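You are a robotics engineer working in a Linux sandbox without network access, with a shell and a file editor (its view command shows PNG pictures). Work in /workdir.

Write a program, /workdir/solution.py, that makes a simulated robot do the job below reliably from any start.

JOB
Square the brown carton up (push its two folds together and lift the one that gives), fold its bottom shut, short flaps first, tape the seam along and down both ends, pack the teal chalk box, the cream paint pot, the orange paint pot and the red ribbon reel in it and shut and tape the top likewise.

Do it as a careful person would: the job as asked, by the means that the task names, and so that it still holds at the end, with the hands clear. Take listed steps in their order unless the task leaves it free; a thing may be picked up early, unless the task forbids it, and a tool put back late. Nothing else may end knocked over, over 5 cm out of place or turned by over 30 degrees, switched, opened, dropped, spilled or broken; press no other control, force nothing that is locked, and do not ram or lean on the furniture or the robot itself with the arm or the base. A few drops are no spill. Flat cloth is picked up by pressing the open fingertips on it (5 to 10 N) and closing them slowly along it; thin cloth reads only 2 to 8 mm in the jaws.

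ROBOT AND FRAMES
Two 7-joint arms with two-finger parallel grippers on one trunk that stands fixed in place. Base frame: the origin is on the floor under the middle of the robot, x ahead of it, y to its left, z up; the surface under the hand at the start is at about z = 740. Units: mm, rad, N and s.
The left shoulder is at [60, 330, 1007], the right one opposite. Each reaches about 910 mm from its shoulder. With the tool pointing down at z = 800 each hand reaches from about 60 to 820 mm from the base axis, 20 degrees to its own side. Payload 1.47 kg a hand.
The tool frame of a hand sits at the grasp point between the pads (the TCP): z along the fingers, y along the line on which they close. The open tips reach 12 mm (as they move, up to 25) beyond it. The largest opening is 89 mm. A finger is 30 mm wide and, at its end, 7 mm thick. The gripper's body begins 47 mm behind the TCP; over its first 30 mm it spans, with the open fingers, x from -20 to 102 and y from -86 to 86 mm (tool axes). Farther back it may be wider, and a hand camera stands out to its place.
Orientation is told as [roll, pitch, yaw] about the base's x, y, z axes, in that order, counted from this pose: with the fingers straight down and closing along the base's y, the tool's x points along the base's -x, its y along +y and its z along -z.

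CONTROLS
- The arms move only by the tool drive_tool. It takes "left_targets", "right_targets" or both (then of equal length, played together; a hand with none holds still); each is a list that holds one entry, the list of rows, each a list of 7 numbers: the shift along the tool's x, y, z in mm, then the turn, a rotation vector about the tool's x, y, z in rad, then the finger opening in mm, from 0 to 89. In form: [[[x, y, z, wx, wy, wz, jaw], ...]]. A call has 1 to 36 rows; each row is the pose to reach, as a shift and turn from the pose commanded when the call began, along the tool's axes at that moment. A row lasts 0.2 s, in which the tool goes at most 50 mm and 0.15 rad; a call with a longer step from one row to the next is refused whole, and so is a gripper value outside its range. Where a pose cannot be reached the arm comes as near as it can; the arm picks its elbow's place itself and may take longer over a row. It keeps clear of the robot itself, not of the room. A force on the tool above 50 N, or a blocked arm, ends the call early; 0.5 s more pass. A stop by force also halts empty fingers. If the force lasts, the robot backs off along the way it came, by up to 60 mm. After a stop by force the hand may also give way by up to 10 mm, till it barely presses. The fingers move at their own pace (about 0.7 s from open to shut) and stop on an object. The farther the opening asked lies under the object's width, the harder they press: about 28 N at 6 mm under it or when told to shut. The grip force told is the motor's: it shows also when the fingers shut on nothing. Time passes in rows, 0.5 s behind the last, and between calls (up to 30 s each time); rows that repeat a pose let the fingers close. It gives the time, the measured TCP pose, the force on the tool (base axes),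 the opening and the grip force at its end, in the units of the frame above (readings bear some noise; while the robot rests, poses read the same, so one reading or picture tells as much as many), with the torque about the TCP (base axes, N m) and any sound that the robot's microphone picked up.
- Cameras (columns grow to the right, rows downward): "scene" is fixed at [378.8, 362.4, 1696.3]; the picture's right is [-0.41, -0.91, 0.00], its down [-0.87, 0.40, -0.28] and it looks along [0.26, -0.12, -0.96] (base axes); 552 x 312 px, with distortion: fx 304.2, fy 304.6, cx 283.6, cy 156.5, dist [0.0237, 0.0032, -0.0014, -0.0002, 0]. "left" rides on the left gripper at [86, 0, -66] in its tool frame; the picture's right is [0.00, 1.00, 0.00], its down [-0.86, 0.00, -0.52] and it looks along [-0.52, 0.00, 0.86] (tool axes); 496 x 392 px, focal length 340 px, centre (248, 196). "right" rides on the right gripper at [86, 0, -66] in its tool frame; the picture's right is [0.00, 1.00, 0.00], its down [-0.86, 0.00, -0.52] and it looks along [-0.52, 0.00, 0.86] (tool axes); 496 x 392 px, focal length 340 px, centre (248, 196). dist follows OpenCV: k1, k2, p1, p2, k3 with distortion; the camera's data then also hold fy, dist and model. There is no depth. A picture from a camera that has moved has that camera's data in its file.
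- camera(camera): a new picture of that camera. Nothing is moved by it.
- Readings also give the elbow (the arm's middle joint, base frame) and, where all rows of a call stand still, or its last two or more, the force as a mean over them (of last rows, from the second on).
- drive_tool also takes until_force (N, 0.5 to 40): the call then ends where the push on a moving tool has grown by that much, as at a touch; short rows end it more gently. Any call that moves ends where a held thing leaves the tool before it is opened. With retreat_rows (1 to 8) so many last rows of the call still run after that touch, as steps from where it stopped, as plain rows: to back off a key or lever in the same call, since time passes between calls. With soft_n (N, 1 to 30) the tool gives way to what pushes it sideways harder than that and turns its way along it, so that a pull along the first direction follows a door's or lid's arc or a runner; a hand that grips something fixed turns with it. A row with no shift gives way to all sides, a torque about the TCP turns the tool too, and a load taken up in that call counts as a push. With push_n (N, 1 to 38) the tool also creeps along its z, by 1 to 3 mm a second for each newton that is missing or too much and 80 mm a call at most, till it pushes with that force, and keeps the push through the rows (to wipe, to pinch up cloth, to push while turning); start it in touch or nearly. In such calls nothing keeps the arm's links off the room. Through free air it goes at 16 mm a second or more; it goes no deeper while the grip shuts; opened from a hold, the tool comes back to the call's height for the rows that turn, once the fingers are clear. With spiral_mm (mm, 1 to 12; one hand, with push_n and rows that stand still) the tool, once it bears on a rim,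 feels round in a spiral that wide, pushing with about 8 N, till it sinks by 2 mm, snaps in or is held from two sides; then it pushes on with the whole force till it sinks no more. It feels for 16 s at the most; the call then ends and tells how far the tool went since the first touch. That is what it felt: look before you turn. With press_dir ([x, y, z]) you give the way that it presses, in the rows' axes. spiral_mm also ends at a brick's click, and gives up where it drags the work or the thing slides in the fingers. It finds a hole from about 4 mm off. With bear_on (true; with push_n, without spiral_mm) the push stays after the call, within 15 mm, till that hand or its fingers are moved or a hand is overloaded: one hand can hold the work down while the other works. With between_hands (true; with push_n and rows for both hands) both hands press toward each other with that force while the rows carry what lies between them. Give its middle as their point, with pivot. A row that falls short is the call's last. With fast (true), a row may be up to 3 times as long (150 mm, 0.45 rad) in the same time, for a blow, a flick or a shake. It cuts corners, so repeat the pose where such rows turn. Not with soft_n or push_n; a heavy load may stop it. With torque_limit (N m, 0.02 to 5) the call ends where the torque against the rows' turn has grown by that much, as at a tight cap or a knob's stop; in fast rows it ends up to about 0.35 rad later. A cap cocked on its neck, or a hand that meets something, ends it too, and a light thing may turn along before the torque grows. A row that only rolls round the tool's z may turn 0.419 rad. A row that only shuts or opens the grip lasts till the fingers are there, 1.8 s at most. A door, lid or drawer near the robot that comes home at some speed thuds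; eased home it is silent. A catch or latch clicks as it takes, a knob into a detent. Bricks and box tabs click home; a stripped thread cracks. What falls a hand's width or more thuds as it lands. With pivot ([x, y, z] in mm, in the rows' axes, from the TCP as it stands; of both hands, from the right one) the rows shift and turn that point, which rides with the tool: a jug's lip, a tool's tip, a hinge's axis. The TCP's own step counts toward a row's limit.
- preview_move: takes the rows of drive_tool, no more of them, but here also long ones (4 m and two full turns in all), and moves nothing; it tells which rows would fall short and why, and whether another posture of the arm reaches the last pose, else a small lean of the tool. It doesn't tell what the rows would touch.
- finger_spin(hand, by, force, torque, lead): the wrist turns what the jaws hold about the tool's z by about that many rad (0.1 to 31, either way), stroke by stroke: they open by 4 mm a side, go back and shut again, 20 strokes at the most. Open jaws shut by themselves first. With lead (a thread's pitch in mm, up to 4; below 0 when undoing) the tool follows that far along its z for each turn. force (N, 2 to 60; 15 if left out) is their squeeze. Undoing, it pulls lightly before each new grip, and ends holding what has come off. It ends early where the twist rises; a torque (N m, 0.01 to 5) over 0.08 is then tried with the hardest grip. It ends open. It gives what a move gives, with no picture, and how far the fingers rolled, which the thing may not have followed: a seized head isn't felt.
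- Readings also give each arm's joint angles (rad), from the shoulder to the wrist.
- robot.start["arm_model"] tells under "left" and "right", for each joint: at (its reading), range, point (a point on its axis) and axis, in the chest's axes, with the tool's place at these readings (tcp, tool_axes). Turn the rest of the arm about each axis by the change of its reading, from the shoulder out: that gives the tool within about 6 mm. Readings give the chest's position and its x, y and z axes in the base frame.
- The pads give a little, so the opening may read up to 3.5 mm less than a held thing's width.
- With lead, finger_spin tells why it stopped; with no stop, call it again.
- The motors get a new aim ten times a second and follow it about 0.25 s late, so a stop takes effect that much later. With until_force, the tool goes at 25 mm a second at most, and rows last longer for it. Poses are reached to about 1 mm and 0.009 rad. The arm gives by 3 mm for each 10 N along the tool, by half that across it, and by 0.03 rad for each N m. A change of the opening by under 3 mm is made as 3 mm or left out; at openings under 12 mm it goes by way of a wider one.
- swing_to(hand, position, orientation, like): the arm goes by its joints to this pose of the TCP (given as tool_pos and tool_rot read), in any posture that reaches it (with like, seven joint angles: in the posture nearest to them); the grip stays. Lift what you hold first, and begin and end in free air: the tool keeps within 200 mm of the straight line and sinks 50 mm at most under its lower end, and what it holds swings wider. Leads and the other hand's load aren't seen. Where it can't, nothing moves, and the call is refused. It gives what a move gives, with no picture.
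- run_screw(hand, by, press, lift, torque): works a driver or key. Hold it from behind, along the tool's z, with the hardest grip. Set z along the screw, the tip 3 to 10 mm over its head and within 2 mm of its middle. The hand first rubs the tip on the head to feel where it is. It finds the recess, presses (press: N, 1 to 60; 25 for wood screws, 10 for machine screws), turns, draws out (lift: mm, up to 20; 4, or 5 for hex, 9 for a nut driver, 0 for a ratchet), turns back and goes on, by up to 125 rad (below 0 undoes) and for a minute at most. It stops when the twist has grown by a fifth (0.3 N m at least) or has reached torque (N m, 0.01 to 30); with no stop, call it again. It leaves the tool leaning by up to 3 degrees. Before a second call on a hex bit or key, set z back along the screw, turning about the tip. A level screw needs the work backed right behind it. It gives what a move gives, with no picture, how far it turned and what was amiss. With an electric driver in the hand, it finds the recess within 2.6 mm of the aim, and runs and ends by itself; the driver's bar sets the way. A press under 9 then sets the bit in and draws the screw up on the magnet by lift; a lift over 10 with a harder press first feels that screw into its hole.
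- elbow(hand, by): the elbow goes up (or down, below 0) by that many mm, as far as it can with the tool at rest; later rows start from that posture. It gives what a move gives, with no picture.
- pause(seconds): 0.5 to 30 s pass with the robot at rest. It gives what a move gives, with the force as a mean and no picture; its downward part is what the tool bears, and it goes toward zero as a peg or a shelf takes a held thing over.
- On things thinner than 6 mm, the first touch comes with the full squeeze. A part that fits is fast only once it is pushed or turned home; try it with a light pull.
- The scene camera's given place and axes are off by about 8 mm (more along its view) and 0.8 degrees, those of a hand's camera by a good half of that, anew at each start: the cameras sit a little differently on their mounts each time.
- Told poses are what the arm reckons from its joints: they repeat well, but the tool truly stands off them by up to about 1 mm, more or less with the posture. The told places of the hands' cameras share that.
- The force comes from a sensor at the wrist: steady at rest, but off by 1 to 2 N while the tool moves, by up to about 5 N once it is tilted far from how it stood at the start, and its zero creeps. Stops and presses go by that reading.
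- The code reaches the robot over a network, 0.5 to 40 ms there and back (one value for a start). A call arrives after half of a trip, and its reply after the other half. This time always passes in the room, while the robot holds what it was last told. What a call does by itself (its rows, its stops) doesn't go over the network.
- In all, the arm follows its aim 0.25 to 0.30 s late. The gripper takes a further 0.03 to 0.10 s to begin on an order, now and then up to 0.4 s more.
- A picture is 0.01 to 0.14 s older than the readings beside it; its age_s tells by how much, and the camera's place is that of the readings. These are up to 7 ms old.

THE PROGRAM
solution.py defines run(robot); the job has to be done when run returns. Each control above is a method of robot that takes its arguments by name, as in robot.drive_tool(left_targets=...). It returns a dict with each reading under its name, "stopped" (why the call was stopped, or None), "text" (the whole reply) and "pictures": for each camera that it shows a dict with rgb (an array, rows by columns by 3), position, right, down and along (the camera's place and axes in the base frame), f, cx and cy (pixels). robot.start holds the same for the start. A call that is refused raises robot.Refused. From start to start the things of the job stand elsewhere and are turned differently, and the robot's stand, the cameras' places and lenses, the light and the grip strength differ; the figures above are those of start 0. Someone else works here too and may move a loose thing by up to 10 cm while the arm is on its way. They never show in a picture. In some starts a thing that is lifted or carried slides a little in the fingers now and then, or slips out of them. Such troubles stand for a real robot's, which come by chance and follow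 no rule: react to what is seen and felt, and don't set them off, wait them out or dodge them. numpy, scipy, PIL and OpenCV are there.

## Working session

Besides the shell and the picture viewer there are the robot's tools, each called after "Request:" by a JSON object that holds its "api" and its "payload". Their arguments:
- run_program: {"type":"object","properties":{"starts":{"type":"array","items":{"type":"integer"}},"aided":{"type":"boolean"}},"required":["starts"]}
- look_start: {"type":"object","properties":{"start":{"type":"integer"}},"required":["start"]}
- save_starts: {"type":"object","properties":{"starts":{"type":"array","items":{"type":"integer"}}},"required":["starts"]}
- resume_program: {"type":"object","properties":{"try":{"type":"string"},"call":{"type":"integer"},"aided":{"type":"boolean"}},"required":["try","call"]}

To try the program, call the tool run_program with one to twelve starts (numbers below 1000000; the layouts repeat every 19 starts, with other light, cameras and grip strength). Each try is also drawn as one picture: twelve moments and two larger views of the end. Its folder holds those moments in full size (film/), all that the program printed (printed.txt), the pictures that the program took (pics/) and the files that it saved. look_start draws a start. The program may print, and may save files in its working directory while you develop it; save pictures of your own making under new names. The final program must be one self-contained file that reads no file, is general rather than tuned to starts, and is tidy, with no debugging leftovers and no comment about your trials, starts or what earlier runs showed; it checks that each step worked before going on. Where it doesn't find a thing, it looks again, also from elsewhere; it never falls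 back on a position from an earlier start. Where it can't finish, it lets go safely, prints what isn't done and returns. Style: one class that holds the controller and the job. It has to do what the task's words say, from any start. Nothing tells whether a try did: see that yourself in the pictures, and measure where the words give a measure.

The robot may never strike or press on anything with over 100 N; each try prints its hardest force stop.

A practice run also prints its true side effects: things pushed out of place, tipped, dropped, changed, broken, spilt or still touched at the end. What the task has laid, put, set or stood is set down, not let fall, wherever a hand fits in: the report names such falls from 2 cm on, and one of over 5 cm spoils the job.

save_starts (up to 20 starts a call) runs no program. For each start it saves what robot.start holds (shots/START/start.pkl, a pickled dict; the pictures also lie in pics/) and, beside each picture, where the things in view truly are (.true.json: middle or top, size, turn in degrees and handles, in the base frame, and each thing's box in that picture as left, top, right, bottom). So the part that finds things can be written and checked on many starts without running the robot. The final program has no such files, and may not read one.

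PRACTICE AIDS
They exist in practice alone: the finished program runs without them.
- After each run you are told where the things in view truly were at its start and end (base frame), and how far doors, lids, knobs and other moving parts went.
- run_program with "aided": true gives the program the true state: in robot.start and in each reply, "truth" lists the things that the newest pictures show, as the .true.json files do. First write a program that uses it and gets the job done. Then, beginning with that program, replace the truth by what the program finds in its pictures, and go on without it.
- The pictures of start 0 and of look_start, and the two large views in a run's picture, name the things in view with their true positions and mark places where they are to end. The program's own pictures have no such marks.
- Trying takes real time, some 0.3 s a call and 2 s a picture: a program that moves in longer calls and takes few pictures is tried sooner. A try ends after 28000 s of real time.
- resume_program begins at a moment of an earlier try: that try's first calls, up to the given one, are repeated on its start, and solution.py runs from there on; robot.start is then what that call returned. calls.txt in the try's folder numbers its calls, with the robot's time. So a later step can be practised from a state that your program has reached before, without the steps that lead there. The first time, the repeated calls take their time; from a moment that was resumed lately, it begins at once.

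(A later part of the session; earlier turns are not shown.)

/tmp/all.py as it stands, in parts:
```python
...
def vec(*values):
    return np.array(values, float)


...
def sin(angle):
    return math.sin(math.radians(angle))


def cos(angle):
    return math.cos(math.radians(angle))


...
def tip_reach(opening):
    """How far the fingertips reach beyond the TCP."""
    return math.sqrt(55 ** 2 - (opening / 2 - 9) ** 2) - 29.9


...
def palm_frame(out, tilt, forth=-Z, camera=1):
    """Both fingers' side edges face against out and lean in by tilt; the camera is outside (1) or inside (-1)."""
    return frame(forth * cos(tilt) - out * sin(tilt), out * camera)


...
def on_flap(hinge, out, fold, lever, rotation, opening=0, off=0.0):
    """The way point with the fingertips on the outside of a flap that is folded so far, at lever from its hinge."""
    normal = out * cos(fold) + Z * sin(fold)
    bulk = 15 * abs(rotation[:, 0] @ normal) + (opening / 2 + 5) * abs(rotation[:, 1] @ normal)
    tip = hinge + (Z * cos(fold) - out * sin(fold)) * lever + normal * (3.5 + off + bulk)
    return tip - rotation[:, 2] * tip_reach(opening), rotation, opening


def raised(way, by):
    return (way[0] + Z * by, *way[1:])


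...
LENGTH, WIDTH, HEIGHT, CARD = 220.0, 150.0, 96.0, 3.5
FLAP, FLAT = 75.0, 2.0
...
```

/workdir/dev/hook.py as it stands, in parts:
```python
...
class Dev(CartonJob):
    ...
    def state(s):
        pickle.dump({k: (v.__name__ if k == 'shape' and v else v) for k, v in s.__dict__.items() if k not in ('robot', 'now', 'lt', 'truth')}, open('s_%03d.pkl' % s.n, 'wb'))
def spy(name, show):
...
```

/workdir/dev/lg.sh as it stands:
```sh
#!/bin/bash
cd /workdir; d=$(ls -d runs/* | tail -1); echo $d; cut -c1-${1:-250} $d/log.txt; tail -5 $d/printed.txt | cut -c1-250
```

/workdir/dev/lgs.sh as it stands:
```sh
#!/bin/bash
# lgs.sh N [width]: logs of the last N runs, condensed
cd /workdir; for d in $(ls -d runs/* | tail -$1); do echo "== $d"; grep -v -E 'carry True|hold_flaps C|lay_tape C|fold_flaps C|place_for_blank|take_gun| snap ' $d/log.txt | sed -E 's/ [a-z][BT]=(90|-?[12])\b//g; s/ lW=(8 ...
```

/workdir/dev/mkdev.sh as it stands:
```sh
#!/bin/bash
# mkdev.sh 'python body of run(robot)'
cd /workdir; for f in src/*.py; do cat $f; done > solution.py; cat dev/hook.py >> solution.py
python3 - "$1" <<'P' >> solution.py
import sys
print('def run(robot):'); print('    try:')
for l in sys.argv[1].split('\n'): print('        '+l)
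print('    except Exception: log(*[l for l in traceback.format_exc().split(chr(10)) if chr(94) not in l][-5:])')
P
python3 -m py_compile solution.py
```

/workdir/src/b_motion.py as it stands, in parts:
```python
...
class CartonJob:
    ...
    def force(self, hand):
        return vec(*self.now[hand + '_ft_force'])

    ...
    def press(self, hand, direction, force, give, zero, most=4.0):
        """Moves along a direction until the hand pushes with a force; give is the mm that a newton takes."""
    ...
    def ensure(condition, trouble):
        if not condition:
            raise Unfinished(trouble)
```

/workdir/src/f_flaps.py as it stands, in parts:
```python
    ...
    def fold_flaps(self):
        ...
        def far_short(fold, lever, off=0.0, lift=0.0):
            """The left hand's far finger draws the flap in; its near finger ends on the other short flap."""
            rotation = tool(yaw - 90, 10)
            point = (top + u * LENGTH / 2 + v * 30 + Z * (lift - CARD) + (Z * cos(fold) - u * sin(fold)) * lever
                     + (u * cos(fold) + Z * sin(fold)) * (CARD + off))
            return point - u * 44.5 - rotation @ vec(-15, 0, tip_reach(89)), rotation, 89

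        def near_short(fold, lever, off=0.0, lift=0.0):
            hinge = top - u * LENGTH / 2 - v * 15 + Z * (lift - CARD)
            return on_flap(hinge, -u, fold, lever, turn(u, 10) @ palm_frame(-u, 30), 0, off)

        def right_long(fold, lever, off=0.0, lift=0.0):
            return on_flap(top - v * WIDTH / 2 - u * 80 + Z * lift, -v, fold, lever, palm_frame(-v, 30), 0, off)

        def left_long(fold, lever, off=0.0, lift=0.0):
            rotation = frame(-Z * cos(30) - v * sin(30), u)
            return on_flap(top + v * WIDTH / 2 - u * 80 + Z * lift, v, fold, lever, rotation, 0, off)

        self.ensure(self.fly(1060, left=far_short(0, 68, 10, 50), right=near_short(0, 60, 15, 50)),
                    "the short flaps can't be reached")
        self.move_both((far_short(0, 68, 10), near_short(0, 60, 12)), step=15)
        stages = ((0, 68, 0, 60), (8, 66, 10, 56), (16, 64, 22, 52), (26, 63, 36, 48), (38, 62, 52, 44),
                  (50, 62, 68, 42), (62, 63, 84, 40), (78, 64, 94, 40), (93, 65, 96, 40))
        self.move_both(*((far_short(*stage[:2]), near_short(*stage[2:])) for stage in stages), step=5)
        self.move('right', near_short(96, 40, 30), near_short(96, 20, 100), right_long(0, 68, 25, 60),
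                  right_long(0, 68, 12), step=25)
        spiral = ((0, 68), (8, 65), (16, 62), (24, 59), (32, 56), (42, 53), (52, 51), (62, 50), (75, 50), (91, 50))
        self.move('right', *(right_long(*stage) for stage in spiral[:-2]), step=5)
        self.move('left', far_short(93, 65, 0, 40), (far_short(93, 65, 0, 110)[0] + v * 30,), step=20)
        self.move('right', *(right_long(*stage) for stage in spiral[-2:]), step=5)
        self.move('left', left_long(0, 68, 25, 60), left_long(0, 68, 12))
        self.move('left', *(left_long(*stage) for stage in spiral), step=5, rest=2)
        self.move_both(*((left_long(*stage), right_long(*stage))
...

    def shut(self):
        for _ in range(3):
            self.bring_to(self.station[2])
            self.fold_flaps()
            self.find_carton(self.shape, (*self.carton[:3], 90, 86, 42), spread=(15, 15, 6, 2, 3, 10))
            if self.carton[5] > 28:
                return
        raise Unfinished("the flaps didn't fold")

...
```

```bash
cd /workdir; dev/lgs.sh 4 200; cat dev/off.py; nproc
```

```text
== runs/058_start1
#27 survey [492.3 -5.6 -94.6 2. ] 236.0 474.0 (692.0, 24.0, 6) tea[-1 0 -1] cre[-1 0 0] ora[-1 0 0] red[-1 0 0] gun[ 0 -1 0]
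#41 fc lying_tube [426.4 22.4 -91.3 2.2] [0.99] C[428 97 742] y-91 t0 lW=2
#54 take_folds 372.43073781134314 0.89
#70 fc lying_tube [423.7 -39.8 -92.2 82.2] [0.21, 0.85] lW=83
#70 place_for_carton [470. 75. -25.]
#83 fc st [470.1 74.4 -90.8 89.7 0.4 0.7] [0.82, 0.82] C[393 75 864] y-90
#95 fc st [468.5 74.5 -51.5 90.4 0.7 1. ] [0.78, 0.78] C[408 28 864] y-51
#111 fc st [468.9 74.4 -25. 90.3 0.9 0.9] [0.72, 0.72] C[436 6 864] y-25
#128 fc st [472.5 80.9 -25.4 91.2 86. 45. ] [0.69, 0.69] C[439 10 864] y-26 bB=43 fB=43 lB=86 rB=86
#140 seat_seen [-56.1 -16. 46.3] 0.96 true 44.2 [-55.8 -17.4 -2.6]
#144 seat_seen [-58.1 -15. 44.5] 0.99 true 44.2 [-55.6 -17.8 -2.6]
 #172 SHORT lay_tape<tape right row 19 (row 19: the arm would meet the robot's body; short by 8.0 mm and 0.0 rad)
#172 lay_tape RAISED Unfinished("the tape gun didn't get along") C[440 11 864] y-26
#178 put_gun_back (([ 465, -302, 769]), 14.0, 0)
Stopped: the tape gun didn't get along. Not done: taping the bottom, turning it over, packing, shutting the top, taping the top.
== runs/058_start15
#41 survey [ 531.6 100.8 -109.6 2. ] 286.0 528.0 (760.0, 78.0, 0) tea[-1 -3 0] cre[-1 -2 0] ora[-1 -2 0] red[-1 -1 0] gun[ 0 -2 1]
#59 fc lying_tube [523.9 77.7 -92.3 2.3] [0.99] C[526 154 742] y-92 t0 lW=2
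#69 take_folds 373.4062639032381 0.81
#93 fc lying_tube [521.7 30. -92.5 81.9] [0.83, 0.88] lW=82
#93 place_for_carton [515. 45. -25.]
#109 fc st [515.2 44. -90.5 89.6 -0.1 0.9] [0.83, 0.83] C[438 45 864] y-90
#124 fc st [514.9 43.2 -51.5 90.3 0.6 0.8] [0.79, 0.79] C[453 -3 864] y-51
 #132 >> carry<bring_to hardest press of base, trunk or arm so far 33 N [300 154 995] [ 84 -314 1303]
#140 fc st [469.1 64.5 -17.3 89.3 -0.5 -0.9] [0.27, 0.67] C[444 -8 864] y-17 lB=34
#150 fc st [514.9 43.8 -24.8 89.5 0.6 -0.6] [0.65, 0.65] C[480 -24 864] y-25 lB=34 lW=88
#177 fc RAISED Unfinished("the carton isn't as it should be") C[473 48 864] y-32 bT=6 fT=-4 lB=46 lW=88 rB=50
Stopped: the carton isn't as it should be. Not done: shutting the bottom, taping the bottom, turning it over, packing, shutting the top, taping the top.
== runs/058_start8
#27 survey [ 560.7 -14. -110.3 2. ] 383.0 474.0 (818.0, -6.0, -4) tea[-2 0 -1] cre[-2 -1 0] ora[-1 0 0] red[-2 0 0] gun[-1 -1 0]
#43 fc lying_tube [560.8 -10.2 -91.6 2.2] [0.97] C[564 64 742] y-92 t0 lW=2
#53 take_folds 372.2489440951805 0.79
#71 fc lying_tube [559.4 -88.5 -91.1 82.3] [0.21, 0.92] lW=83
#71 place_for_carton [508. 45. -25.]
#83 fc st [508. 45.3 -90.5 89.8 -0. 0.5] [0.86] C[431 45 864] y-90
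#94 fc st [507.3 45.4 -51.4 89.7 0.2 0.6] [0.83, 0.83] C[447 -2 864] y-51
#106 fc st [507.8 44.8 -24.8 89.4 -0.1 1. ] [0.78, 0.78] C[475 -24 864] y-25
#126 fc st [513.9 52.8 -27.9 90.7 86. 42.8] [0.7, 0.71] C[479 -16 864] y-28 bB=41 fB=41 lB=86 rB=86
#136 seat_seen [-56.2 -15.8 46.9] 0.99 true 45.6 [-55.3 -17.6 -1.7]
 #139 SHORT lay_tape<tape right row 1 (row 1: the arm is stretched; short by 6.0 mm and 0.0 rad)
#139 lay_tape RAISED Unfinished("the tape gun can't be brought to the carton") C[479 -16 864] y-28 bB=41 fB=41 lB=86
 #140 SHORT put_gun_back<let_go right row 2 (row 2: the arm is stretched; short by 11.0 mm and 0.0 rad)
 #141 SHORT put_gun_back<let_go right row 1 (row 1: the arm is stretched; short by 6.0 mm and 0.017 rad)
#145 put_gun_back (([ 706, -287, 769]), 2.0, 0)
Stopped: the tape gun can't be brought to the carton. Not done: taping the bottom, turning it over, packing, shutting the top, taping the top.
== runs/058_start9
#27 survey [538.3 53.9 -73.3 2. ] 336.0 530.0 (750.0, 110.0, 8) tea[0 0 1] cre[-1 -1 0] ora[-1 0 0] red[-1 0 0] gun[1 0 0]
#43 fc lying_tube [528.4 69.4 -86.3 2. ] [0.97] C[523 145 742] y-86 t0 lW=2
#53 take_folds 372.47378738723086 0.82
#71 fc lying_tube [526.9 62.3 -85.4 32.3] [0.02, 0.23, 0.95] lW=32
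#80 take_folds 350.8370710390096 0.99
#97 fc lying_tube [527.3 58.3 -85.4 83.9] [0.24, 0.95] lW=84
#97 place_for_carton [506. 45. -25.]
#108 fc st [506.2 44.8 -90.2 88.8 0.2 0.7] [0.89] C[429 45 864] y-90
#119 fc st [506.2 44.7 -51.9 90.3 0.2 0.6] [0.8, 0.8] C[445 -2 864] y-52
#130 fc st [505.5 44.8 -25.6 91. 1.6 0.4] [0.83, 0.83] C[472 -25 864] y-25
#155 fc RAISED Unfinished("the carton isn't as it should be") C[477 31 864] y-37 fB=8 lB=80 lW=88 rB=61
Stopped: the carton isn't as it should be. Not done: shutting the bottom, taping the bottom, turning it over, packing, shutting the top, taping the top.
# offline harness
import sys,pickle,time,types,glob
sys.path.insert(0,'/workdir/dev')
import numpy as np
np.set_printoptions(precision=1,suppress=True,linewidth=200)
src=''.join(open(f).read()+'\n\n' for f in sorted(glob.glob('/workdir/src/*.py')))
exec(compile(src,'all','exec'),globals())
open('/tmp/all.py','w').write(src)
def job(i):
    r=types.SimpleNamespace(start=pickle.load(open(f'/workdir/sv/{i}/start.pkl','rb'))); j=CartonJob(r)
    j.V={}
    for n in ('L1','R1','L2','R2','L3','R3'):
        p=pickle.load(open(f'/workdir/sv/{i}/v_{n}.pkl','rb'))[0]; j.V[n]=j.develop('left' if n[0]=='L' else 'right',p); j.V[n]['rgb']=p['rgb']
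    j.T=pickle.load(open(f'/workdir/sv/{i}/truth.pkl','rb')); return j
def true_blank(T):
    loc={'front bottom flap':(0,-86),'front top flap':(0,86),'back bottom flap':(150,-86),'back top flap':(150,86),'back wall':(150,0),'left wall':(-35,0),'left bottom flap':(-35,-82),'left top flap':(-35,82)}
    P=[(loc[k],T['brown carton '+k]['centre'][:2]) for k in loc if 'brown carton '+k in T]
    a=np.array([complex(*p[0]) for p in P])-75; b=np.array([complex(*p[1]) for p in P])
    r=np.vdot(a-a.mean(),b-b.mean()); r/=abs(r); c=b.mean()-r*a.mean(); return vec(c.real,c.imag,np.degrees(np.angle(r)))
def draw(j,view,bodies,sc=2,reach=3):
    im=cv2.resize(view['rgb'][:,:,::-1],None,fx=sc,fy=sc,interpolation=cv2.INTER_CUBIC)
    for c,m in j.outline(view,bodies):
        for p in m[:,5:7]: cv2.circle(im,tuple(np.round((p+.5)*sc-.5).astype(int).tolist()),1,(255,0,0),-1)
    for p in j.edges(view,bodies,reach)[0][:,5:7]: im[min(int((p[1]+.5)*sc),im.shape[0]-1),min(int((p[0]+.5)*sc),im.shape[1]-1)]=(0,255,0)
    return im
def mont(ims,cols):
    h=max(i.shape[0] for i in ims); w=max(i.shape[1] for i in ims); M=np.zeros((h*((len(ims)+cols-1)//cols),w*cols,3),np.uint8)
    for k,i in enumerate(ims): M[k//cols*h:k//cols*h+i.shape[0],k%cols*w:k%cols*w+i.shape[1]]=i if i.ndim==3 else i[...,None]
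    cv2.imwrite('/workdir/pics/m.png',M)
def cal(i):
    import os
    j=job(i); V=j.V; f=f'/workdir/sv/{i}/cal.pkl'
    if os.path.exists(f): j.mount,j.blank=pickle.load(open(f,'rb')); return j
    a,q=j.fit(flat_blank,true_blank(j.T),(50,50,20),[V['L1'],V['R1']],(20,12,6))
    j.blank,q2=j.fit(flat_blank,a,(50,50,20),list(V.values()),(8,5,3,3),calibrate=True)
    pickle.dump((j.mount,j.blank),open(f,'wb')); return j
def load(j,f):
    p,T,rd,mount,grey=pickle.load(open(f,'rb')); j.now={**j.now,**rd}; j.mount=mount; j.grey=dict(grey); h='left' if f.endswith('l.pkl') else 'right'
    v=j.develop(h,p); v['rgb']=p['rgb']; v['T']={t['name']:t for t in T}; return v
2
```

```bash
cd /workdir; cat >> dev/hook.py <<'E'
def split_moves(j):
    mv, mb = j.move, j.move_both
    def move(hand, *ways, **k): return all([mv(hand, w, **k) for w in ways])
    def move_both(*pairs, **k): return all([mb(p, **k) for p in pairs])
    j.move, j.move_both = move, move_both
E
dev/mkdev.sh "j=resumed(robot,'058_start9',130); j.verbose=('fold_flaps',); split_moves(j); j.fold_flaps()"
```

```text
(no output)
```

Request:
{"api": "resume_program", "payload": {"try": "058_start9", "call": 130, "aided": true}}

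```text
start 9: the program ran to its end; ended at 358 s after 45 calls; force stops 0; side effects: none; picture: runs/059_start9/film.png
truly, at the start (base frame, mm): brown carton middle [517.0, 126.0, 742.0], turned -73.0 degrees; teal chalk box middle [580.0, 365.0, 752.0], turned -41.0 degrees; brown carton inside top [476.0, 114.0, 818.0], turned -73.0 degrees; cream paint pot middle [493.0, 488.0, 767.0], turned 61.0 degrees; orange paint pot middle [457.0, 347.0, 767.0], turned 48.0 degrees; red ribbon reel middle [688.0, 369.0, 755.0], turned 82.0 degrees; brown carton back bottom flap middle [477.0, -42.0, 751.0], turned to 0.0 degrees (shut 90.0, open 0.0); brown carton front bottom flap middle [434.0, 102.0, 742.0], turned to 0.0 degrees (shut 90.0, open 0.0); brown carton back wall middle [560.0, -17.0, 751.0], turned to 178.0 degrees (shut 90.0, open 0.0); brown carton left bottom flap middle [428.0, 136.0, 748.0], turned to 0.0 degrees (shut 90.0, open 0.0); brown carton left wall middle [507.0, 160.0, 748.0], turned to 2.0 degrees (shut 90.0, open 0.0); brown carton back top flap middle [642.0, 7.0, 751.0], turned to 0.0 degrees (shut 90.0, open 0.0); red tape gun middle [582.0, -243.0, 769.0], turned 8.0 degrees; brown carton front top flap middle [599.0, 151.0, 742.0], turned to 0.0 degrees (shut 90.0, open 0.0); brown carton left top flap middle [586.0, 183.0, 748.0], turned to 0.0 degrees (shut 90.0, open 0.0)
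truly, at the end (base frame, mm): brown carton middle [475.0, -22.0, 864.0], turned -25.0 degrees; teal chalk box middle [580.0, 365.0, 752.0], turned -41.0 degrees; brown carton inside top [507.0, 47.0, 906.0], turned -25.0 degrees; cream paint pot middle [493.0, 488.0, 767.0], turned 61.0 degrees; orange paint pot middle [457.0, 347.0, 767.0], turned 48.0 degrees; red ribbon reel middle [688.0, 369.0, 755.0], turned 82.0 degrees; brown carton back bottom flap middle [528.0, 94.0, 940.0], turned to 42.0 degrees (shut 90.0, open 0.0); brown carton front bottom flap middle [486.0, 2.0, 939.0], turned to 44.8 degrees (shut 90.0, open 0.0); brown carton left bottom flap middle [440.0, 78.0, 911.0], turned to 86.4 degrees (shut 90.0, open 0.0); brown carton left wall middle [405.0, 94.0, 864.0], turned to 89.9 degrees (shut 90.0, open 0.0); brown carton right bottom flap middle [574.0, 17.0, 911.0], turned to 86.4 degrees (shut 90.0, open 0.0); brown carton back top flap middle [539.0, 116.0, 778.0], turned to 1.3 degrees (shut 90.0, open 0.0); brown carton left top flap middle [405.0, 94.0, 782.0], turned to 0.0 degrees (shut 90.0, open 0.0); brown carton front top flap middle [475.0, -22.0, 778.0], turned to 0.6 degrees (shut 90.0, open 0.0); red tape gun middle [582.0, -243.0, 769.0], turned 8.0 degrees; carton leaflet middle [846.0, 78.0, 873.0], turned -82.0 degrees
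truly, parts that move: brown carton back bottom flap turns from 90 (shut) to 0 (open) degrees: 0 at the start, 0 to 83.9 on the way, 42 at the end; brown carton front bottom flap turns from 90 (shut) to 0 (open) degrees: 0 at the start, -1.3 to 82.8 on the way, 44.8 at the end; brown carton back wall turns from 90 (shut) to 0 (open) degrees: 178 at the start, 45.3 to 178 on the way, 90.1 at the end; brown carton left bottom flap turns from 90 (shut) to 0 (open) degrees: 0 at the start, 0 to 89.4 on the way, 86.4 at the end; brown carton left wall turns from 90 (shut) to 0 (open) degrees: 2 at the start, 2 to 134.7 on the way, 89.9 at the end; brown carton back top flap turns from 90 (shut) to 0 (open) degrees: 0 at the start, 0 to 3.3 on the way, 1.3 at the end; brown carton front top flap turns from 90 (shut) to 0 (open) degrees: 0 at the start, -0.9 to 0.9 on the way, 0.6 at the end; brown carton left top flap turns from 90 (shut) to 0 (open) degrees: 0 at the start, 0 to 0 on the way, 0 at the end
```

```bash
cd /workdir; dev/lg.sh 200 | sed -E 's/fold_flaps//; s/ +/ /g'
```

```text
runs/059_start9
 #131 set_elbow<fo l[ 482 185 1168] F[-0.4 0.2 -0.2] w89 r[ 530 -95 1168] F[ 0. 0.2 -0.1] w89 C[472 -25 864] y-25 t90 lW=90
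 #132 <r l[ 584 27 1041] F[-0.2 0.1 0. ] w89 r[ 358 94 1051] F[ 0.1 0.3 -0.2] w0 C[472 -25 864] y-25 t90 lW=90
 #133 <r l[ 584 26 1041] F[-0.2 -0.1 0. ] w89 r[ 359 94 1039] F[-0.1 0.2 0. ] w0 C[472 -25 864] y-25 t90 lW=90
 #134 <r l[584 26 991] F[-0.2 0.2 -0.1] w89 r[362 92 989] F[-0.1 0.2 0. ] w0 C[472 -25 864] y-25 t90 lW=90
 #135 <r l[575 30 991] F[-0.5 -0.1 0.3] w89 r[373 88 989] F[-0.2 0.4 -0.1] w0 C[473 -25 864] y-25 t90 lW=90
 #136 <r l[568 34 990] F[ 1.1 -1. 1.3] w89 r[382 83 988] F[-1.9 1.4 1.2] w0 C[474 -25 864] y-25 t90 lB=8 lW=90 rB=7
 #137 <r l[560 38 987] F[ 2.4 -1.8 2.4] w89 r[393 78 985] F[-2.6 2.3 3.3] w0 C[476 -26 864] y-25 t90 lB=18 lW=91 rB=15
 #138 <r l[551 42 984] F[ 1.5 -1.1 3.9] w89 r[405 73 977] F[-2. 1.9 3.6] w0 C[476 -26 864] y-25 t90 lB=32 lW=91 rB=24
 #139 <r l[540 47 976] F[ 0.9 -1.5 4. ] w89 r[415 68 964] F[-0.7 1.7 4. ] w0 C[476 -26 864] y-25 t90 lB=47 lW=91 rB=35
 #140 <r l[532 51 968] F[ 0.7 -1. 3.6] w89 r[421 65 954] F[-0.1 0.8 4.1] w0 C[476 -26 864] y-25 t90 lB=59 lW=91 rB=46
 #141 <r l[524 55 958] F[ 1.5 -1.4 2.5] w89 r[424 64 950] F[-0.3 0.3 7.8] w0 C[476 -26 864] y-25 t90 lB=66 lW=91 rB=58
 #142 <r l[516 58 941] F[ 2.1 -1.3 2.3] w89 r[425 64 944] F[0.1 1.2 7. ] w0 C[476 -26 864] y-25 t90 lB=77 lW=91 rB=74
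 #143 <r l[514 59 926] F[ 0.8 -1.7 4.8] w90 r[425 62 940] F[1.6 1.3 2.6] w0 C[476 -26 864] y-25 t90 fB=-1 lB=88 lW=91 rB=88
 #144 <r l[514 60 926] F[ 0.8 -1.6 4.8] w90 r[427 61 968] F[0.3 0.3 0.1] w0 C[476 -26 864] y-25 t90 fB=-1 lB=88 lW=91 rB=88
 #145 <r l[514 60 926] F[ 1. -1.3 4.4] w90 r[ 415 66 1040] F[ 0.1 0.1 -0.2] w0 C[476 -26 864] y-25 t90 fB=-1 lB=88 lW=91 rB=88
 #146 <r l[513 60 925] F[-0.4 -0.3 4.6] w90 r[ 377 -37 1060] F[ 0.6 0. -0.1] w0 C[476 -25 864] y-25 t90 fB=-1 lB=88 lW=91 rB=89
 #147 <r l[513 60 925] F[ 0. -0.9 4.2] w90 r[ 383 -25 1000] F[ 0.6 0. -0.2] w0 C[476 -25 864] y-25 t90 fB=-1 lB=88 lW=91 rB=89
 #148 <r l[513 60 925] F[ 0. -0.7 4.1] w90 r[ 389 -14 1001] F[ 0.6 -0.4 -0.3] w0 C[476 -25 864] y-25 t90 lB=88 lW=91 rB=89
 #149 <r l[514 61 925] F[0.4 1. 4.3] w90 r[ 392 -6 1000] F[-0.4 -1.7 1.5] w0 C[476 -24 864] y-25 t90 bT=2 fB=7 lB=88 lW=91 rB=89
 #150 <r l[514 62 925] F[1. 2. 4.] w90 r[397 4 998] F[-1.3 -3. 3.4] w0 C[476 -22 864] y-25 t90 bT=2 fB=13 lB=89 lW=91 rB=89
 #151 <r l[514 62 925] F[1. 2.2 4.2] w89 r[401 12 995] F[-0.8 -3.7 4.6] w0 C[477 -22 864] y-25 t90 bT=3 fB=20 lB=89 lW=91 rB=89
 #152 <r l[514 62 925] F[0.8 2.1 4.1] w89 r[405 19 989] F[-0.8 -2.6 4.9] w0 C[477 -22 864] y-25 t90 bT=3 fB=28 lB=89 lW=91 rB=89
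 #153 <r l[514 62 925] F[0.9 1.7 4.2] w89 r[408 27 981] F[-0.9 -2. 5.5] w0 C[477 -22 864] y-25 t90 bT=3 fB=37 lB=89 lW=91 rB=89
 #154 <r l[514 62 925] F[0.8 1.4 4.1] w89 r[412 34 973] F[-0.3 -1.4 5.3] w0 C[477 -22 864] y-25 t90 bT=2 fB=47 lB=89 lW=91 rB=89
 #155 <r l[514 61 925] F[0.6 0.5 4.1] w89 r[414 40 964] F[ 0.2 -0.4 5.4] w0 C[476 -23 864] y-25 t90 bT=2 fB=56 lB=89 lW=91 rB=89
 #156 <r l[513 60 963] F[-0.1 -0.1 0.2] w89 r[414 40 964] F[-0.2 -0.1 5.3] w0 C[476 -23 864] y-25 t90 bT=2 fB=57 lB=87 lW=91 rB=88
 #157 <r l[ 526 88 1033] F[-0.4 -0.3 -0.3] w89 r[414 40 964] F[-0.2 -0.2 5.1] w0 C[476 -23 864] y-25 t90 bT=2 fB=57 lB=87 lW=91 rB=88
 #158 <r l[ 526 88 1033] F[-0.3 -0.3 -0.1] w89 r[416 44 959] F[-0.5 -1.2 9.1] w0 C[477 -21 864] y-25 t90 bT=3 fB=62 lB=87 lW=91 rB=88
 #159 <r l[ 526 88 1033] F[-0.3 -0.3 -0.2] w89 r[418 47 949] F[ 0.4 -0.6 8.3] w0 C[477 -21 864] y-25 t90 bT=3 fB=79 lB=89 lW=91 rB=89
 #160 <r l[ 485 188 1061] F[-0.2 0.3 -0.1] w0 r[418 47 948] F[ 0.2 -0.5 7. ] w0 C[477 -22 864] y-25 t90 bT=3 fB=81 lB=89 lW=91 rB=89
 #161 <r l[ 480 176 1001] F[-0.6 -0.4 -0.3] w0 r[418 47 948] F[ 0.2 -0.5 6.8] w0 C[477 -22 864] y-25 t90 bT=3 fB=81 lB=89 lW=91 rB=89
 #162 <r l[ 474 165 1002] F[ 0.5 1.5 -0.9] w0 r[418 47 948] F[ 0. -1.1 6.8] w0 C[477 -22 864] y-25 t90 bB=3 bT=2 fB=81 lB=89 lW=91 rB=89
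 #163 <r l[ 471 157 1000] F[1.7 3.2 2. ] w0 r[417 46 947] F[-0.6 -2.3 6.4] w0 C[476 -23 864] y-25 t90 bB=9 bT=2 fB=82 lB=89 lW=91 rB=89
 #164 <r l[468 150 998] F[1. 4.5 4.1] w0 r[417 46 947] F[-1.1 -3.4 6.3] w0 C[476 -23 864] y-25 t90 bB=15 bT=2 fB=83 lB=89 lW=91 rB=89
 #165 <r l[465 143 993] F[2. 3.8 4.5] w0 r[417 46 947] F[-1.2 -3.4 6. ] w0 C[476 -23 864] y-25 t90 bB=22 bT=1 fB=83 lB=89 lW=91 rB=89
 #166 <r l[462 136 987] F[1.6 3.1 5.7] w0 r[417 46 947] F[-1.2 -3.3 5.9] w0 C[476 -23 864] y-25 t90 bB=30 bT=1 fB=83 lB=89 lW=91 rB=89
 #167 <r l[459 129 980] F[0.4 2.2 5.9] w0 r[417 46 947] F[-0.9 -2.8 5.8] w0 C[476 -23 864] y-25 t90 bB=40 bT=2 fB=83 lB=89 lW=91 rB=89
 #168 <r l[456 123 972] F[1.5 0.8 6. ] w0 r[417 46 947] F[-0.7 -2.2 5.6] w0 C[476 -23 864] y-25 t90 bB=49 bT=2 fB=83 lB=89 lW=91 rB=89
 #169 <r l[454 119 964] F[0.8 0.6 6.2] w0 r[417 46 947] F[-0.3 -1.6 5.4] w0 C[476 -23 864] y-25 t90 bB=58 bT=2 fB=83 lB=89 lW=91 rB=89
 #170 <r l[452 115 955] F[ 2. -0.2 6. ] w0 r[417 46 947] F[-0.1 -1.1 5.3] w0 C[476 -22 864] y-25 t90 bB=69 bT=2 fB=83 lB=89 lW=91 rB=89
 #171 <r l[451 112 942] F[ 1.1 -0.3 5.4] w0 r[417 46 947] F[ 0.1 -0.7 5.3] w0 C[476 -22 864] y-25 t90 bB=84 bT=2 fB=83 lB=89 lW=91 rB=89
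 #172 <r l[451 116 956] F[ 0.7 -0.4 2.9] w0 r[416 42 958] F[ 0.4 -0.4 2.8] w0 C[476 -23 864] y-25 t90 bB=68 bT=2 fB=64 lB=89 lW=91 rB=88
 #173 <r l[457 129 972] F[-0.2 0.4 0.5] w0 r[409 28 974] F[ 0.6 0.1 -0.2] w0 C[475 -22 864] y-25 t90 bB=46 bT=1 fB=46 lB=87 lW=90 rB=87
 #174 <r l[466 148 984] F[-0.1 -0.1 -0.1] w0 r[399 7 987] F[ 0.5 0.1 -0.2] w0 C[475 -22 864] y-25 t90 bB=42 bT=1 fB=45 lB=86 lW=90 rB=86
 #175 <r l[ 474 164 1055] F[-0.1 0. -0.1] w0 r[ 391 -9 1057] F[ 0.5 0.3 -0.2] w0 C[475 -22 864] y-25 t90 bB=42 bT=1 fB=45 lB=86 lW=90 rB=86
#175 C[475 -22 864] y-25 t90 bB=42 bT=1 fB=45 lB=86 lW=90 rB=86
 log('#%d' % s.n, name, *show(s, r, *a)); s.state(); return r File "solution.py", line 1588, in state pickle.dump({k: (v.__name__ if k == 'shape' and v else v) for k, v in s.__dict__.items() 
```

```bash
cd /workdir; sed -i "s/if k not in ('robot', 'now', 'lt', 'truth')/if k not in ('robot', 'now', 'lt', 'truth', 'move', 'move_both')/" dev/hook.py
dev/mkdev.sh "j=resumed(robot,'058_start9',130); j.verbose=('fold_flaps',); j.fold_flaps()"
```

```text
(no output)
```

Request:
{"api": "resume_program", "payload": {"try": "058_start9", "call": 130, "aided": true}}

```text
start 9: the program ran to its end; ended at 335 s after 12 calls; force stops 0; side effects: none; picture: runs/060_start9/film.png
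truly, at the start (base frame, mm): brown carton middle [517.0, 126.0, 742.0], turned -73.0 degrees; teal chalk box middle [580.0, 365.0, 752.0], turned -41.0 degrees; brown carton inside top [476.0, 114.0, 818.0], turned -73.0 degrees; cream paint pot middle [493.0, 488.0, 767.0], turned 61.0 degrees; orange paint pot middle [457.0, 347.0, 767.0], turned 48.0 degrees; red ribbon reel middle [688.0, 369.0, 755.0], turned 82.0 degrees; brown carton back bottom flap middle [477.0, -42.0, 751.0], turned to 0.0 degrees (shut 90.0, open 0.0); brown carton front bottom flap middle [434.0, 102.0, 742.0], turned to 0.0 degrees (shut 90.0, open 0.0); brown carton back wall middle [560.0, -17.0, 751.0], turned to 178.0 degrees (shut 90.0, open 0.0); brown carton left bottom flap middle [428.0, 136.0, 748.0], turned to 0.0 degrees (shut 90.0, open 0.0); brown carton left wall middle [507.0, 160.0, 748.0], turned to 2.0 degrees (shut 90.0, open 0.0); brown carton back top flap middle [642.0, 7.0, 751.0], turned to 0.0 degrees (shut 90.0, open 0.0); red tape gun middle [582.0, -243.0, 769.0], turned 8.0 degrees; brown carton front top flap middle [599.0, 151.0, 742.0], turned to 0.0 degrees (shut 90.0, open 0.0); brown carton left top flap middle [586.0, 183.0, 748.0], turned to 0.0 degrees (shut 90.0, open 0.0)
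truly, at the end (base frame, mm): brown carton middle [475.0, -21.0, 864.0], turned -25.0 degrees; teal chalk box middle [580.0, 365.0, 752.0], turned -41.0 degrees; brown carton inside top [507.0, 49.0, 906.0], turned -25.0 degrees; cream paint pot middle [493.0, 488.0, 767.0], turned 61.0 degrees; orange paint pot middle [457.0, 347.0, 767.0], turned 48.0 degrees; brown carton back bottom flap middle [529.0, 95.0, 941.0], turned to 41.9 degrees (shut 90.0, open 0.0); brown carton front bottom flap middle [486.0, 3.0, 940.0], turned to 43.6 degrees (shut 90.0, open 0.0); brown carton left bottom flap middle [440.0, 80.0, 911.0], turned to 86.3 degrees (shut 90.0, open 0.0); brown carton back wall middle [539.0, 119.0, 864.0], turned to 90.1 degrees (shut 90.0, open 0.0); brown carton left wall middle [405.0, 96.0, 864.0], turned to 89.9 degrees (shut 90.0, open 0.0); brown carton right bottom flap middle [574.0, 18.0, 911.0], turned to 86.3 degrees (shut 90.0, open 0.0); brown carton right wall middle [609.0, 2.0, 864.0], turned to 89.9 degrees (shut 90.0, open 0.0); brown carton back top flap middle [539.0, 118.0, 778.0], turned to 1.1 degrees (shut 90.0, open 0.0); brown carton left top flap middle [405.0, 96.0, 782.0], turned to 0.0 degrees (shut 90.0, open 0.0); brown carton front top flap middle [475.0, -21.0, 778.0], turned to 0.5 degrees (shut 90.0, open 0.0); brown carton right top flap middle [609.0, 2.0, 782.0], turned to -0.0 degrees (shut 90.0, open 0.0)
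truly, parts that move: brown carton back bottom flap turns from 90 (shut) to 0 (open) degrees: 0 at the start, 0 to 84.4 on the way, 41.9 at the end; brown carton front bottom flap turns from 90 (shut) to 0 (open) degrees: 0 at the start, -1.3 to 81.6 on the way, 43.6 at the end; brown carton back wall turns from 90 (shut) to 0 (open) degrees: 178 at the start, 88.4 to 178 on the way, 90.1 at the end; brown carton left bottom flap turns from 90 (shut) to 0 (open) degrees: 0 at the start, 0 to 89.5 on the way, 86.3 at the end; brown carton left wall turns from 90 (shut) to 0 (open) degrees: 2 at the start, 2 to 91.6 on the way, 89.9 at the end; brown carton back top flap turns from 90 (shut) to 0 (open) degrees: 0 at the start, 0 to 2.6 on the way, 1.1 at the end; brown carton front top flap turns from 90 (shut) to 0 (open) degrees: 0 at the start, -0.8 to 0.5 on the way, 0.5 at the end; brown carton left top flap turns from 90 (shut) to 0 (open) degrees: 0 at the start, 0 to 0 on the way, 0 at the end
```

```bash
cd /workdir; dev/lg.sh 200 | sed -E 's/fold_flaps//; s/ +/ /g'
```

```text
runs/060_start9
 #131 set_elbow<fo l[ 482 185 1168] F[-0.3 -0.1 -0.3] w89 r[ 530 -95 1168] F[ 0.3 0.2 -0.4] w89 C[472 -25 864] y-25 t90 lW=90
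 #132 <r l[ 584 26 1041] F[-0.3 -0.3 -0.1] w89 r[ 358 94 1051] F[0.1 0.3 0. ] w0 C[472 -25 864] y-25 t90 lW=90
 #133 <r l[ 584 26 1041] F[-0.3 -0.3 -0.3] w89 r[ 358 94 1039] F[-0.1 0.2 0.1] w0 C[472 -25 864] y-25 t90 lW=90
 #134 <r l[585 26 991] F[-0.2 0. -0.3] w89 r[362 92 989] F[0.1 0.3 0. ] w0 C[472 -25 864] y-25 t90 lW=90
 #135 <r l[514 59 926] F[ 1.5 -1.9 4.5] w89 r[425 62 939] F[0.9 1.2 2.9] w0 C[477 -26 864] y-25 t90 fB=-1 lB=88 lW=91 rB=88
 #136 <r l[514 60 926] F[ 0.4 -0.8 4.6] w90 r[ 383 -25 1000] F[ 0.9 -0.2 -0.1] w0 C[476 -25 864] y-25 t90 fB=-1 lB=88 lW=91 rB=89
 #137 <r l[514 61 926] F[0.6 0.5 4.6] w89 r[415 39 964] F[ 0.5 -0.4 5.4] w0 C[477 -22 864] y-26 t90 bT=2 fB=56 lB=89 lW=92 rB=89
 #138 <r l[ 526 87 1033] F[-0.1 -0.2 -0.6] w89 r[415 39 964] F[ 0.4 -0.4 5.3] w0 C[477 -22 864] y-26 t90 bT=2 fB=56 lB=86 lW=92 rB=88
 #139 <r l[ 526 87 1033] F[-0.2 0. -0.6] w89 r[418 47 950] F[ 1.2 -0.5 8.8] w0 C[478 -21 864] y-26 t90 bT=3 fB=78 lB=89 lW=92 rB=89
 #140 <r l[ 479 176 1001] F[-0.2 0. -0.1] w0 r[418 47 948] F[ 1.1 -0.5 7.1] w0 C[477 -21 864] y-26 t90 bT=2 fB=80 lB=89 lW=92 rB=89
 #141 <r l[451 112 942] F[0.2 0.9 5.3] w0 r[418 46 948] F[ 0.8 -0.7 5.9] w0 C[477 -22 864] y-25 t90 bB=84 bT=2 fB=82 lB=90 lW=92 rB=89
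 #142 <r l[ 474 164 1055] F[-0.4 -0.1 -0.4] w0 r[ 391 -10 1056] F[ 0.7 0.3 -0.2] w0 C[475 -21 864] y-25 t90 bB=42 bT=1 fB=44 lB=86 lW=90 rB=86
#142 C[475 -21 864] y-25 t90 bB=42 bT=1 fB=44 lB=86 lW=90 rB=86
```

```bash
cd /workdir; ls runs/058_start9 | grep -v pkl | head -20; ls runs/058_start9/pics | wc -l; sed -n 125,150p runs/058_start9/calls.txt | cut -c1-200; ls runs/058_start9/pics | tail -30 | tr '\n' ' '
```

```text
calls.txt
film
film.png
log.txt
pics
printed.txt
solution.py
70
125 280.6 s drive_tool
126 282.6 s drive_tool
127 285.4 s drive_tool
128 288.6 s drive_tool
129 288.6 s camera
130 288.6 s camera
131 290.3 s swing_to
132 298.3 s drive_tool
133 299.1 s drive_tool
134 300.4 s drive_tool
135 307.2 s drive_tool
136 312.6 s drive_tool
137 317.8 s drive_tool
138 319.6 s drive_tool
139 321.2 s drive_tool
140 325.7 s drive_tool
141 331.5 s drive_tool
142 335.3 s drive_tool
143 343.2 s drive_tool
144 346.6 s drive_tool
145 347.8 s swing_to
146 349.0 s swing_to
147 350.1 s swing_to
148 350.2 s camera
149 350.2 s camera
150 353.1 s drive_tool
094_right.json 094_right.png 121_left.json 121_left.png 122_right.json 122_right.png 134_left.json 134_left.png 135_right.json 135_right.png 146_left.json 146_left.png 147_right.json 147_right.png 159_left.json 159_left.png 160_right.json 160_right.png 181_left.json 181_left.png 182_right.json 182_right.png 185_left.json 185_left.png 186_right.json 186_right.png 188_left.json 188_left.png 189_right.json 189_right.png 
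```

```bash
cd /workdir; cat runs/058_start9/log.txt | tail -8 | cut -c1-250; cat runs/058_start9/printed.txt | tail -5; sed -n 1,400p runs/058_start9/calls.txt | awk '{print $1,$2,$4}' | sed -n 128,175p | tr '\n' ';'; echo; cat runs/060_start9/calls.txt | tail -14 | tr '\n' ';'; diff <(sed -n '/def fold_flaps/,/def shut/p' runs/058_start9/solution.py) <(sed -n '/def fold_flaps/,/def shut/p' solution.py)
```

```text
#105 carry True [ 0  2  0 17  4 16 16] [ 3  6 -2 13  6 20 19] swings 8
#108 find_carton standing_tube [506.2  44.8 -90.2  88.8   0.2   0.7] [0.89] C[429  45 864] y-90 t90 lW=90
#116 carry True [ 1 -6  2 26  5  9 22] [ 3  6 -1 11  5 16 11] swings 8
#119 find_carton standing_tube [506.2  44.7 -51.9  90.3   0.2   0.6] [0.8, 0.8] C[445  -2 864] y-52 t90 lW=90
#127 carry True [ 0  3  2 16  4 14 12] [ 6 -2 -2 22  5 10 22] swings 8
#130 find_carton standing_tube [505.5  44.8 -25.6  91.    1.6   0.4] [0.83, 0.83] C[472 -25 864] y-25 t90 lW=90
#142 fold_flaps C[477  31 864] y-37 t90 fB=8 lB=80 lW=88 rB=61
#155 find_carton RAISED Unfinished("the carton isn't as it should be") C[477  31 864] y-37 t90 fB=8 lB=80 lW=88 rB=61
Stopped: the carton isn't as it should be. Not done: shutting the bottom, taping the bottom, turning it over, packing, shutting the top, taping the top.
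128 288.6 drive_tool;129 288.6 camera;130 288.6 camera;131 290.3 swing_to;132 298.3 drive_tool;133 299.1 drive_tool;134 300.4 drive_tool;135 307.2 drive_tool;136 312.6 drive_tool;137 317.8 drive_tool;138 319.6 drive_tool;139 321.2 drive_tool;140 325.7 drive_tool;141 331.5 drive_tool;142 335.3 drive_tool;143 343.2 drive_tool;144 346.6 drive_tool;145 347.8 swing_to;146 349.0 swing_to;147 350.1 swing_to;148 350.2 camera;149 350.2 camera;150 353.1 drive_tool;151 353.1 camera;152 353.1 camera;153 356.7 drive_tool;154 356.7 camera;155 356.8 camera;156 358.4 drive_tool;
129 288.6 s camera;130 288.6 s camera;131 290.0 s swing_to;132 297.8 s drive_tool;133 298.6 s drive_tool;134 299.9 s drive_tool;135 306.7 s drive_tool;136 312.1 s drive_tool;137 317.3 s drive_tool;138 319.1 s drive_tool;139 320.7 s drive_tool;140 325.3 s drive_tool;141 331.0 s drive_tool;142 334.8 s drive_tool;
```

View /workdir/runs/058_start9/film.png

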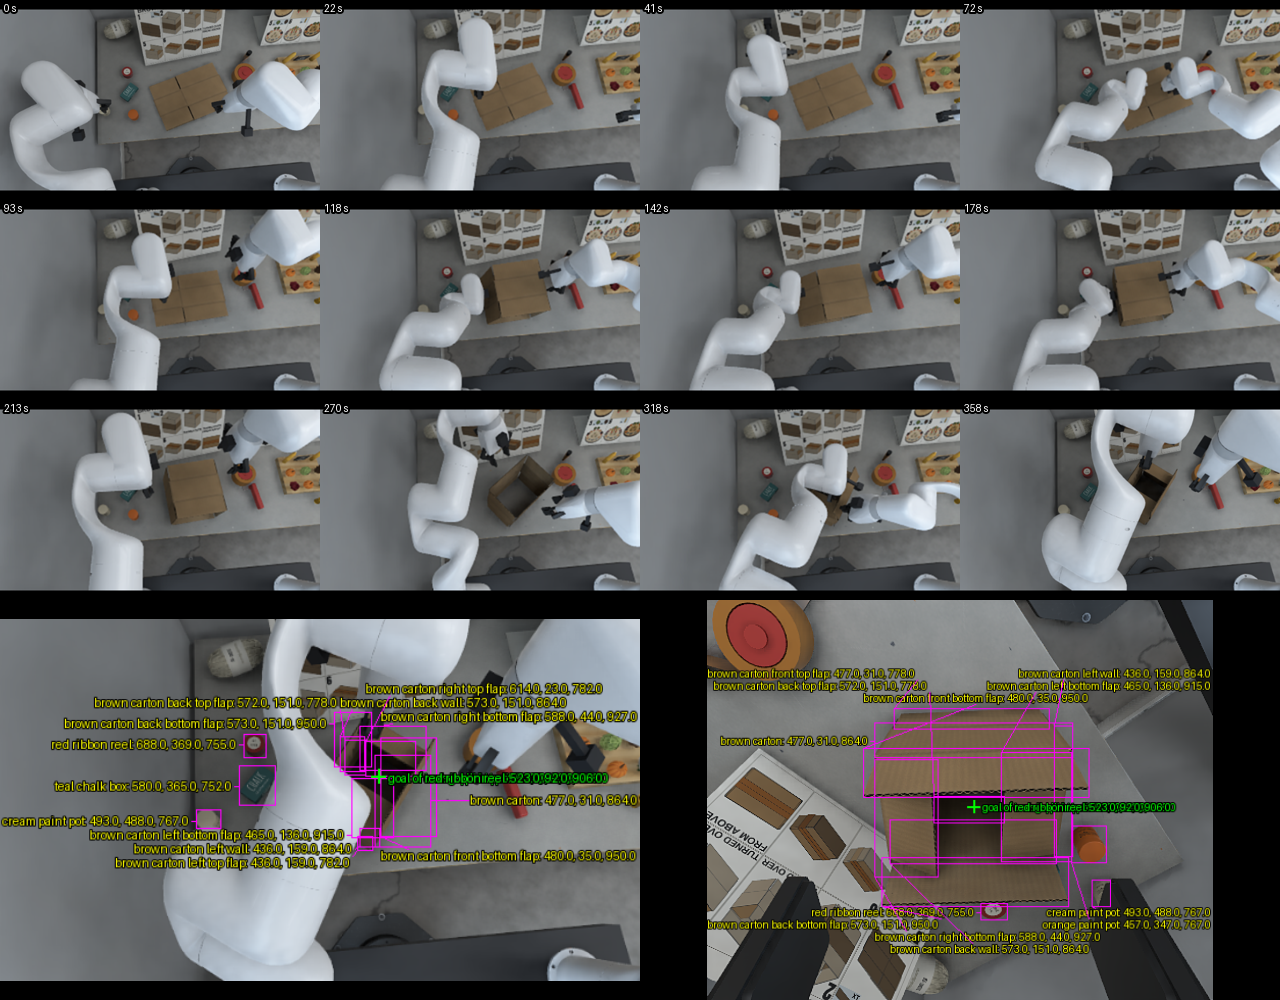

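```bash
cd /workdir
python3 - <<'E'
import re
p='src/f_flaps.py'; s=open(p).read()
old=s[s.index("        self.move('right', near_short(96, 40, 30)"):s.index("    def shut(self):")]
new='''        self.move('right', near_short(96, 40, 30), near_short(96, 20, 100), raised(right_edge(0), 50), raised(right_edge(0), 8),
                  step=25, rest=2)
        zero = self.force('right')
        self.move('right', raised(right_edge(0), 1), step=4)
        self.ensure(self.press('right', -Z, 5, 0.4, zero, 2), "the long flap isn't where it should be")
        sunk = self.aim['right'][0][2] - right_edge(0)[0][2] + 2
        self.move('right', *(raised(right_edge(fold, 3.5), sunk) for fold in range(4, 49, 4)), step=4)
        self.move('left', far_short(96, 65, 0, 40), (far_short(96, 65, 0, 110)[0] + v * 30,), step=20)
        self.move('right', *(right_long(*stage) for stage in ((56, 62), (64, 55), (75, 50), (91, 50))), step=5)
        self.move('left', left_long(0, 68, 25, 60), left_long(0, 68, 12))
        spiral = ((0, 68), (8, 65), (16, 62), (24, 59), (32, 56), (42, 53), (52, 51), (62, 50), (75, 50), (91, 50))
        self.move('left', *(left_long(*stage) for stage in spiral), step=5, rest=2)
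        self.move_both(*((left_long(*stage), right_long(*stage))
                         for stage in ((70, 50), (45, 50), (30, 50, 10), (30, 50, 30, 60))), step=10)

'''
s=s.replace(old,new)
s=s.replace('''        def right_long(fold, lever, off=0.0, lift=0.0):
            return on_flap(top - v * WIDTH / 2 - u * 80 + Z * lift, -v, fold, lever, palm_frame(-v, 30), 0, off)
''','''        def right_edge(fold, sunk=0.0):
            """The fingers' ends bear on the flap's edge, which keeps the carton from sliding."""
            edge = (Z * cos(fold) + v * sin(fold)) * (FLAP + 1 - sunk) + (Z * sin(fold) - v * cos(fold)) * CARD
            return top - v * WIDTH / 2 - u * 84 + edge - palm_frame(-v, 30) @ vec(2, 0, tip_reach(0)), palm_frame(-v, 30), 0

        def right_long(fold, lever, off=0.0, lift=0.0):
            return on_flap(top - v * WIDTH / 2 - u * 84 + Z * lift, -v, fold, lever, palm_frame(-v, 30), 0, off)
''')
s=s.replace("(78, 64, 94, 40), (93, 65, 96, 40))","(78, 64, 94, 40), (96, 65, 96, 40))")
open(p,'w').write(s)
E
dev/mkdev.sh "j=resumed(robot,'058_start9',130); j.verbose=('fold_flaps',); split_moves(j); j.fold_flaps()"
```

```text
(no output)
```

Request:
{"api": "resume_program", "payload": {"try": "058_start9", "call": 130, "aided": true}}

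```text
start 9: the program ran to its end; ended at 369 s after 55 calls; force stops 0; side effects: none; picture: runs/061_start9/film.png
truly, at the start (base frame, mm): brown carton middle [517.0, 126.0, 742.0], turned -73.0 degrees; teal chalk box middle [580.0, 365.0, 752.0], turned -41.0 degrees; brown carton inside top [476.0, 114.0, 818.0], turned -73.0 degrees; cream paint pot middle [493.0, 488.0, 767.0], turned 61.0 degrees; orange paint pot middle [457.0, 347.0, 767.0], turned 48.0 degrees; red ribbon reel middle [688.0, 369.0, 755.0], turned 82.0 degrees; brown carton back bottom flap middle [477.0, -42.0, 751.0], turned to 0.0 degrees (shut 90.0, open 0.0); brown carton front bottom flap middle [434.0, 102.0, 742.0], turned to 0.0 degrees (shut 90.0, open 0.0); brown carton back wall middle [560.0, -17.0, 751.0], turned to 178.0 degrees (shut 90.0, open 0.0); brown carton left bottom flap middle [428.0, 136.0, 748.0], turned to 0.0 degrees (shut 90.0, open 0.0); brown carton left wall middle [507.0, 160.0, 748.0], turned to 2.0 degrees (shut 90.0, open 0.0); brown carton back top flap middle [642.0, 7.0, 751.0], turned to 0.0 degrees (shut 90.0, open 0.0); red tape gun middle [582.0, -243.0, 769.0], turned 8.0 degrees; brown carton front top flap middle [599.0, 151.0, 742.0], turned to 0.0 degrees (shut 90.0, open 0.0); brown carton left top flap middle [586.0, 183.0, 748.0], turned to 0.0 degrees (shut 90.0, open 0.0)
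truly, at the end (base frame, mm): brown carton middle [475.0, -27.0, 864.0], turned -24.0 degrees; teal chalk box middle [580.0, 365.0, 752.0], turned -41.0 degrees; brown carton inside top [506.0, 43.0, 906.0], turned -24.0 degrees; cream paint pot middle [493.0, 488.0, 767.0], turned 61.0 degrees; orange paint pot middle [457.0, 347.0, 767.0], turned 48.0 degrees; brown carton back bottom flap middle [526.0, 90.0, 941.0], turned to 41.2 degrees (shut 90.0, open 0.0); brown carton front bottom flap middle [486.0, -2.0, 938.0], turned to 46.4 degrees (shut 90.0, open 0.0); brown carton left bottom flap middle [438.0, 73.0, 911.0], turned to 86.4 degrees (shut 90.0, open 0.0); brown carton back wall middle [537.0, 113.0, 864.0], turned to 89.9 degrees (shut 90.0, open 0.0); brown carton left wall middle [403.0, 88.0, 864.0], turned to 90.1 degrees (shut 90.0, open 0.0); brown carton right bottom flap middle [573.0, 13.0, 910.0], turned to 86.7 degrees (shut 90.0, open 0.0); brown carton right wall middle [608.0, -2.0, 864.0], turned to 90.1 degrees (shut 90.0, open 0.0); brown carton back top flap middle [537.0, 113.0, 778.0], turned to 0.1 degrees (shut 90.0, open 0.0); brown carton left top flap middle [403.0, 88.0, 782.0], turned to 0.0 degrees (shut 90.0, open 0.0); brown carton front top flap middle [475.0, -26.0, 778.0], turned to 1.6 degrees (shut 90.0, open 0.0); brown carton right top flap middle [608.0, -2.0, 782.0], turned to -0.0 degrees (shut 90.0, open 0.0)
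truly, parts that move: brown carton back bottom flap turns from 90 (shut) to 0 (open) degrees: 0 at the start, 0 to 82.7 on the way, 41.2 at the end; brown carton front bottom flap turns from 90 (shut) to 0 (open) degrees: 0 at the start, -1.1 to 85 on the way, 46.4 at the end; brown carton back wall turns from 90 (shut) to 0 (open) degrees: 178 at the start, 88.7 to 178 on the way, 89.9 at the end; brown carton left bottom flap turns from 90 (shut) to 0 (open) degrees: 0 at the start, 0 to 91.5 on the way, 86.4 at the end; brown carton left wall turns from 90 (shut) to 0 (open) degrees: 2 at the start, 2 to 91.3 on the way, 90.1 at the end; brown carton back top flap turns from 90 (shut) to 0 (open) degrees: 0 at the start, -0.5 to 1.3 on the way, 0.1 at the end; brown carton front top flap turns from 90 (shut) to 0 (open) degrees: 0 at the start, -0.9 to 2.2 on the way, 1.6 at the end; brown carton left top flap turns from 90 (shut) to 0 (open) degrees: 0 at the start, 0 to 0 on the way, 0 at the end
```

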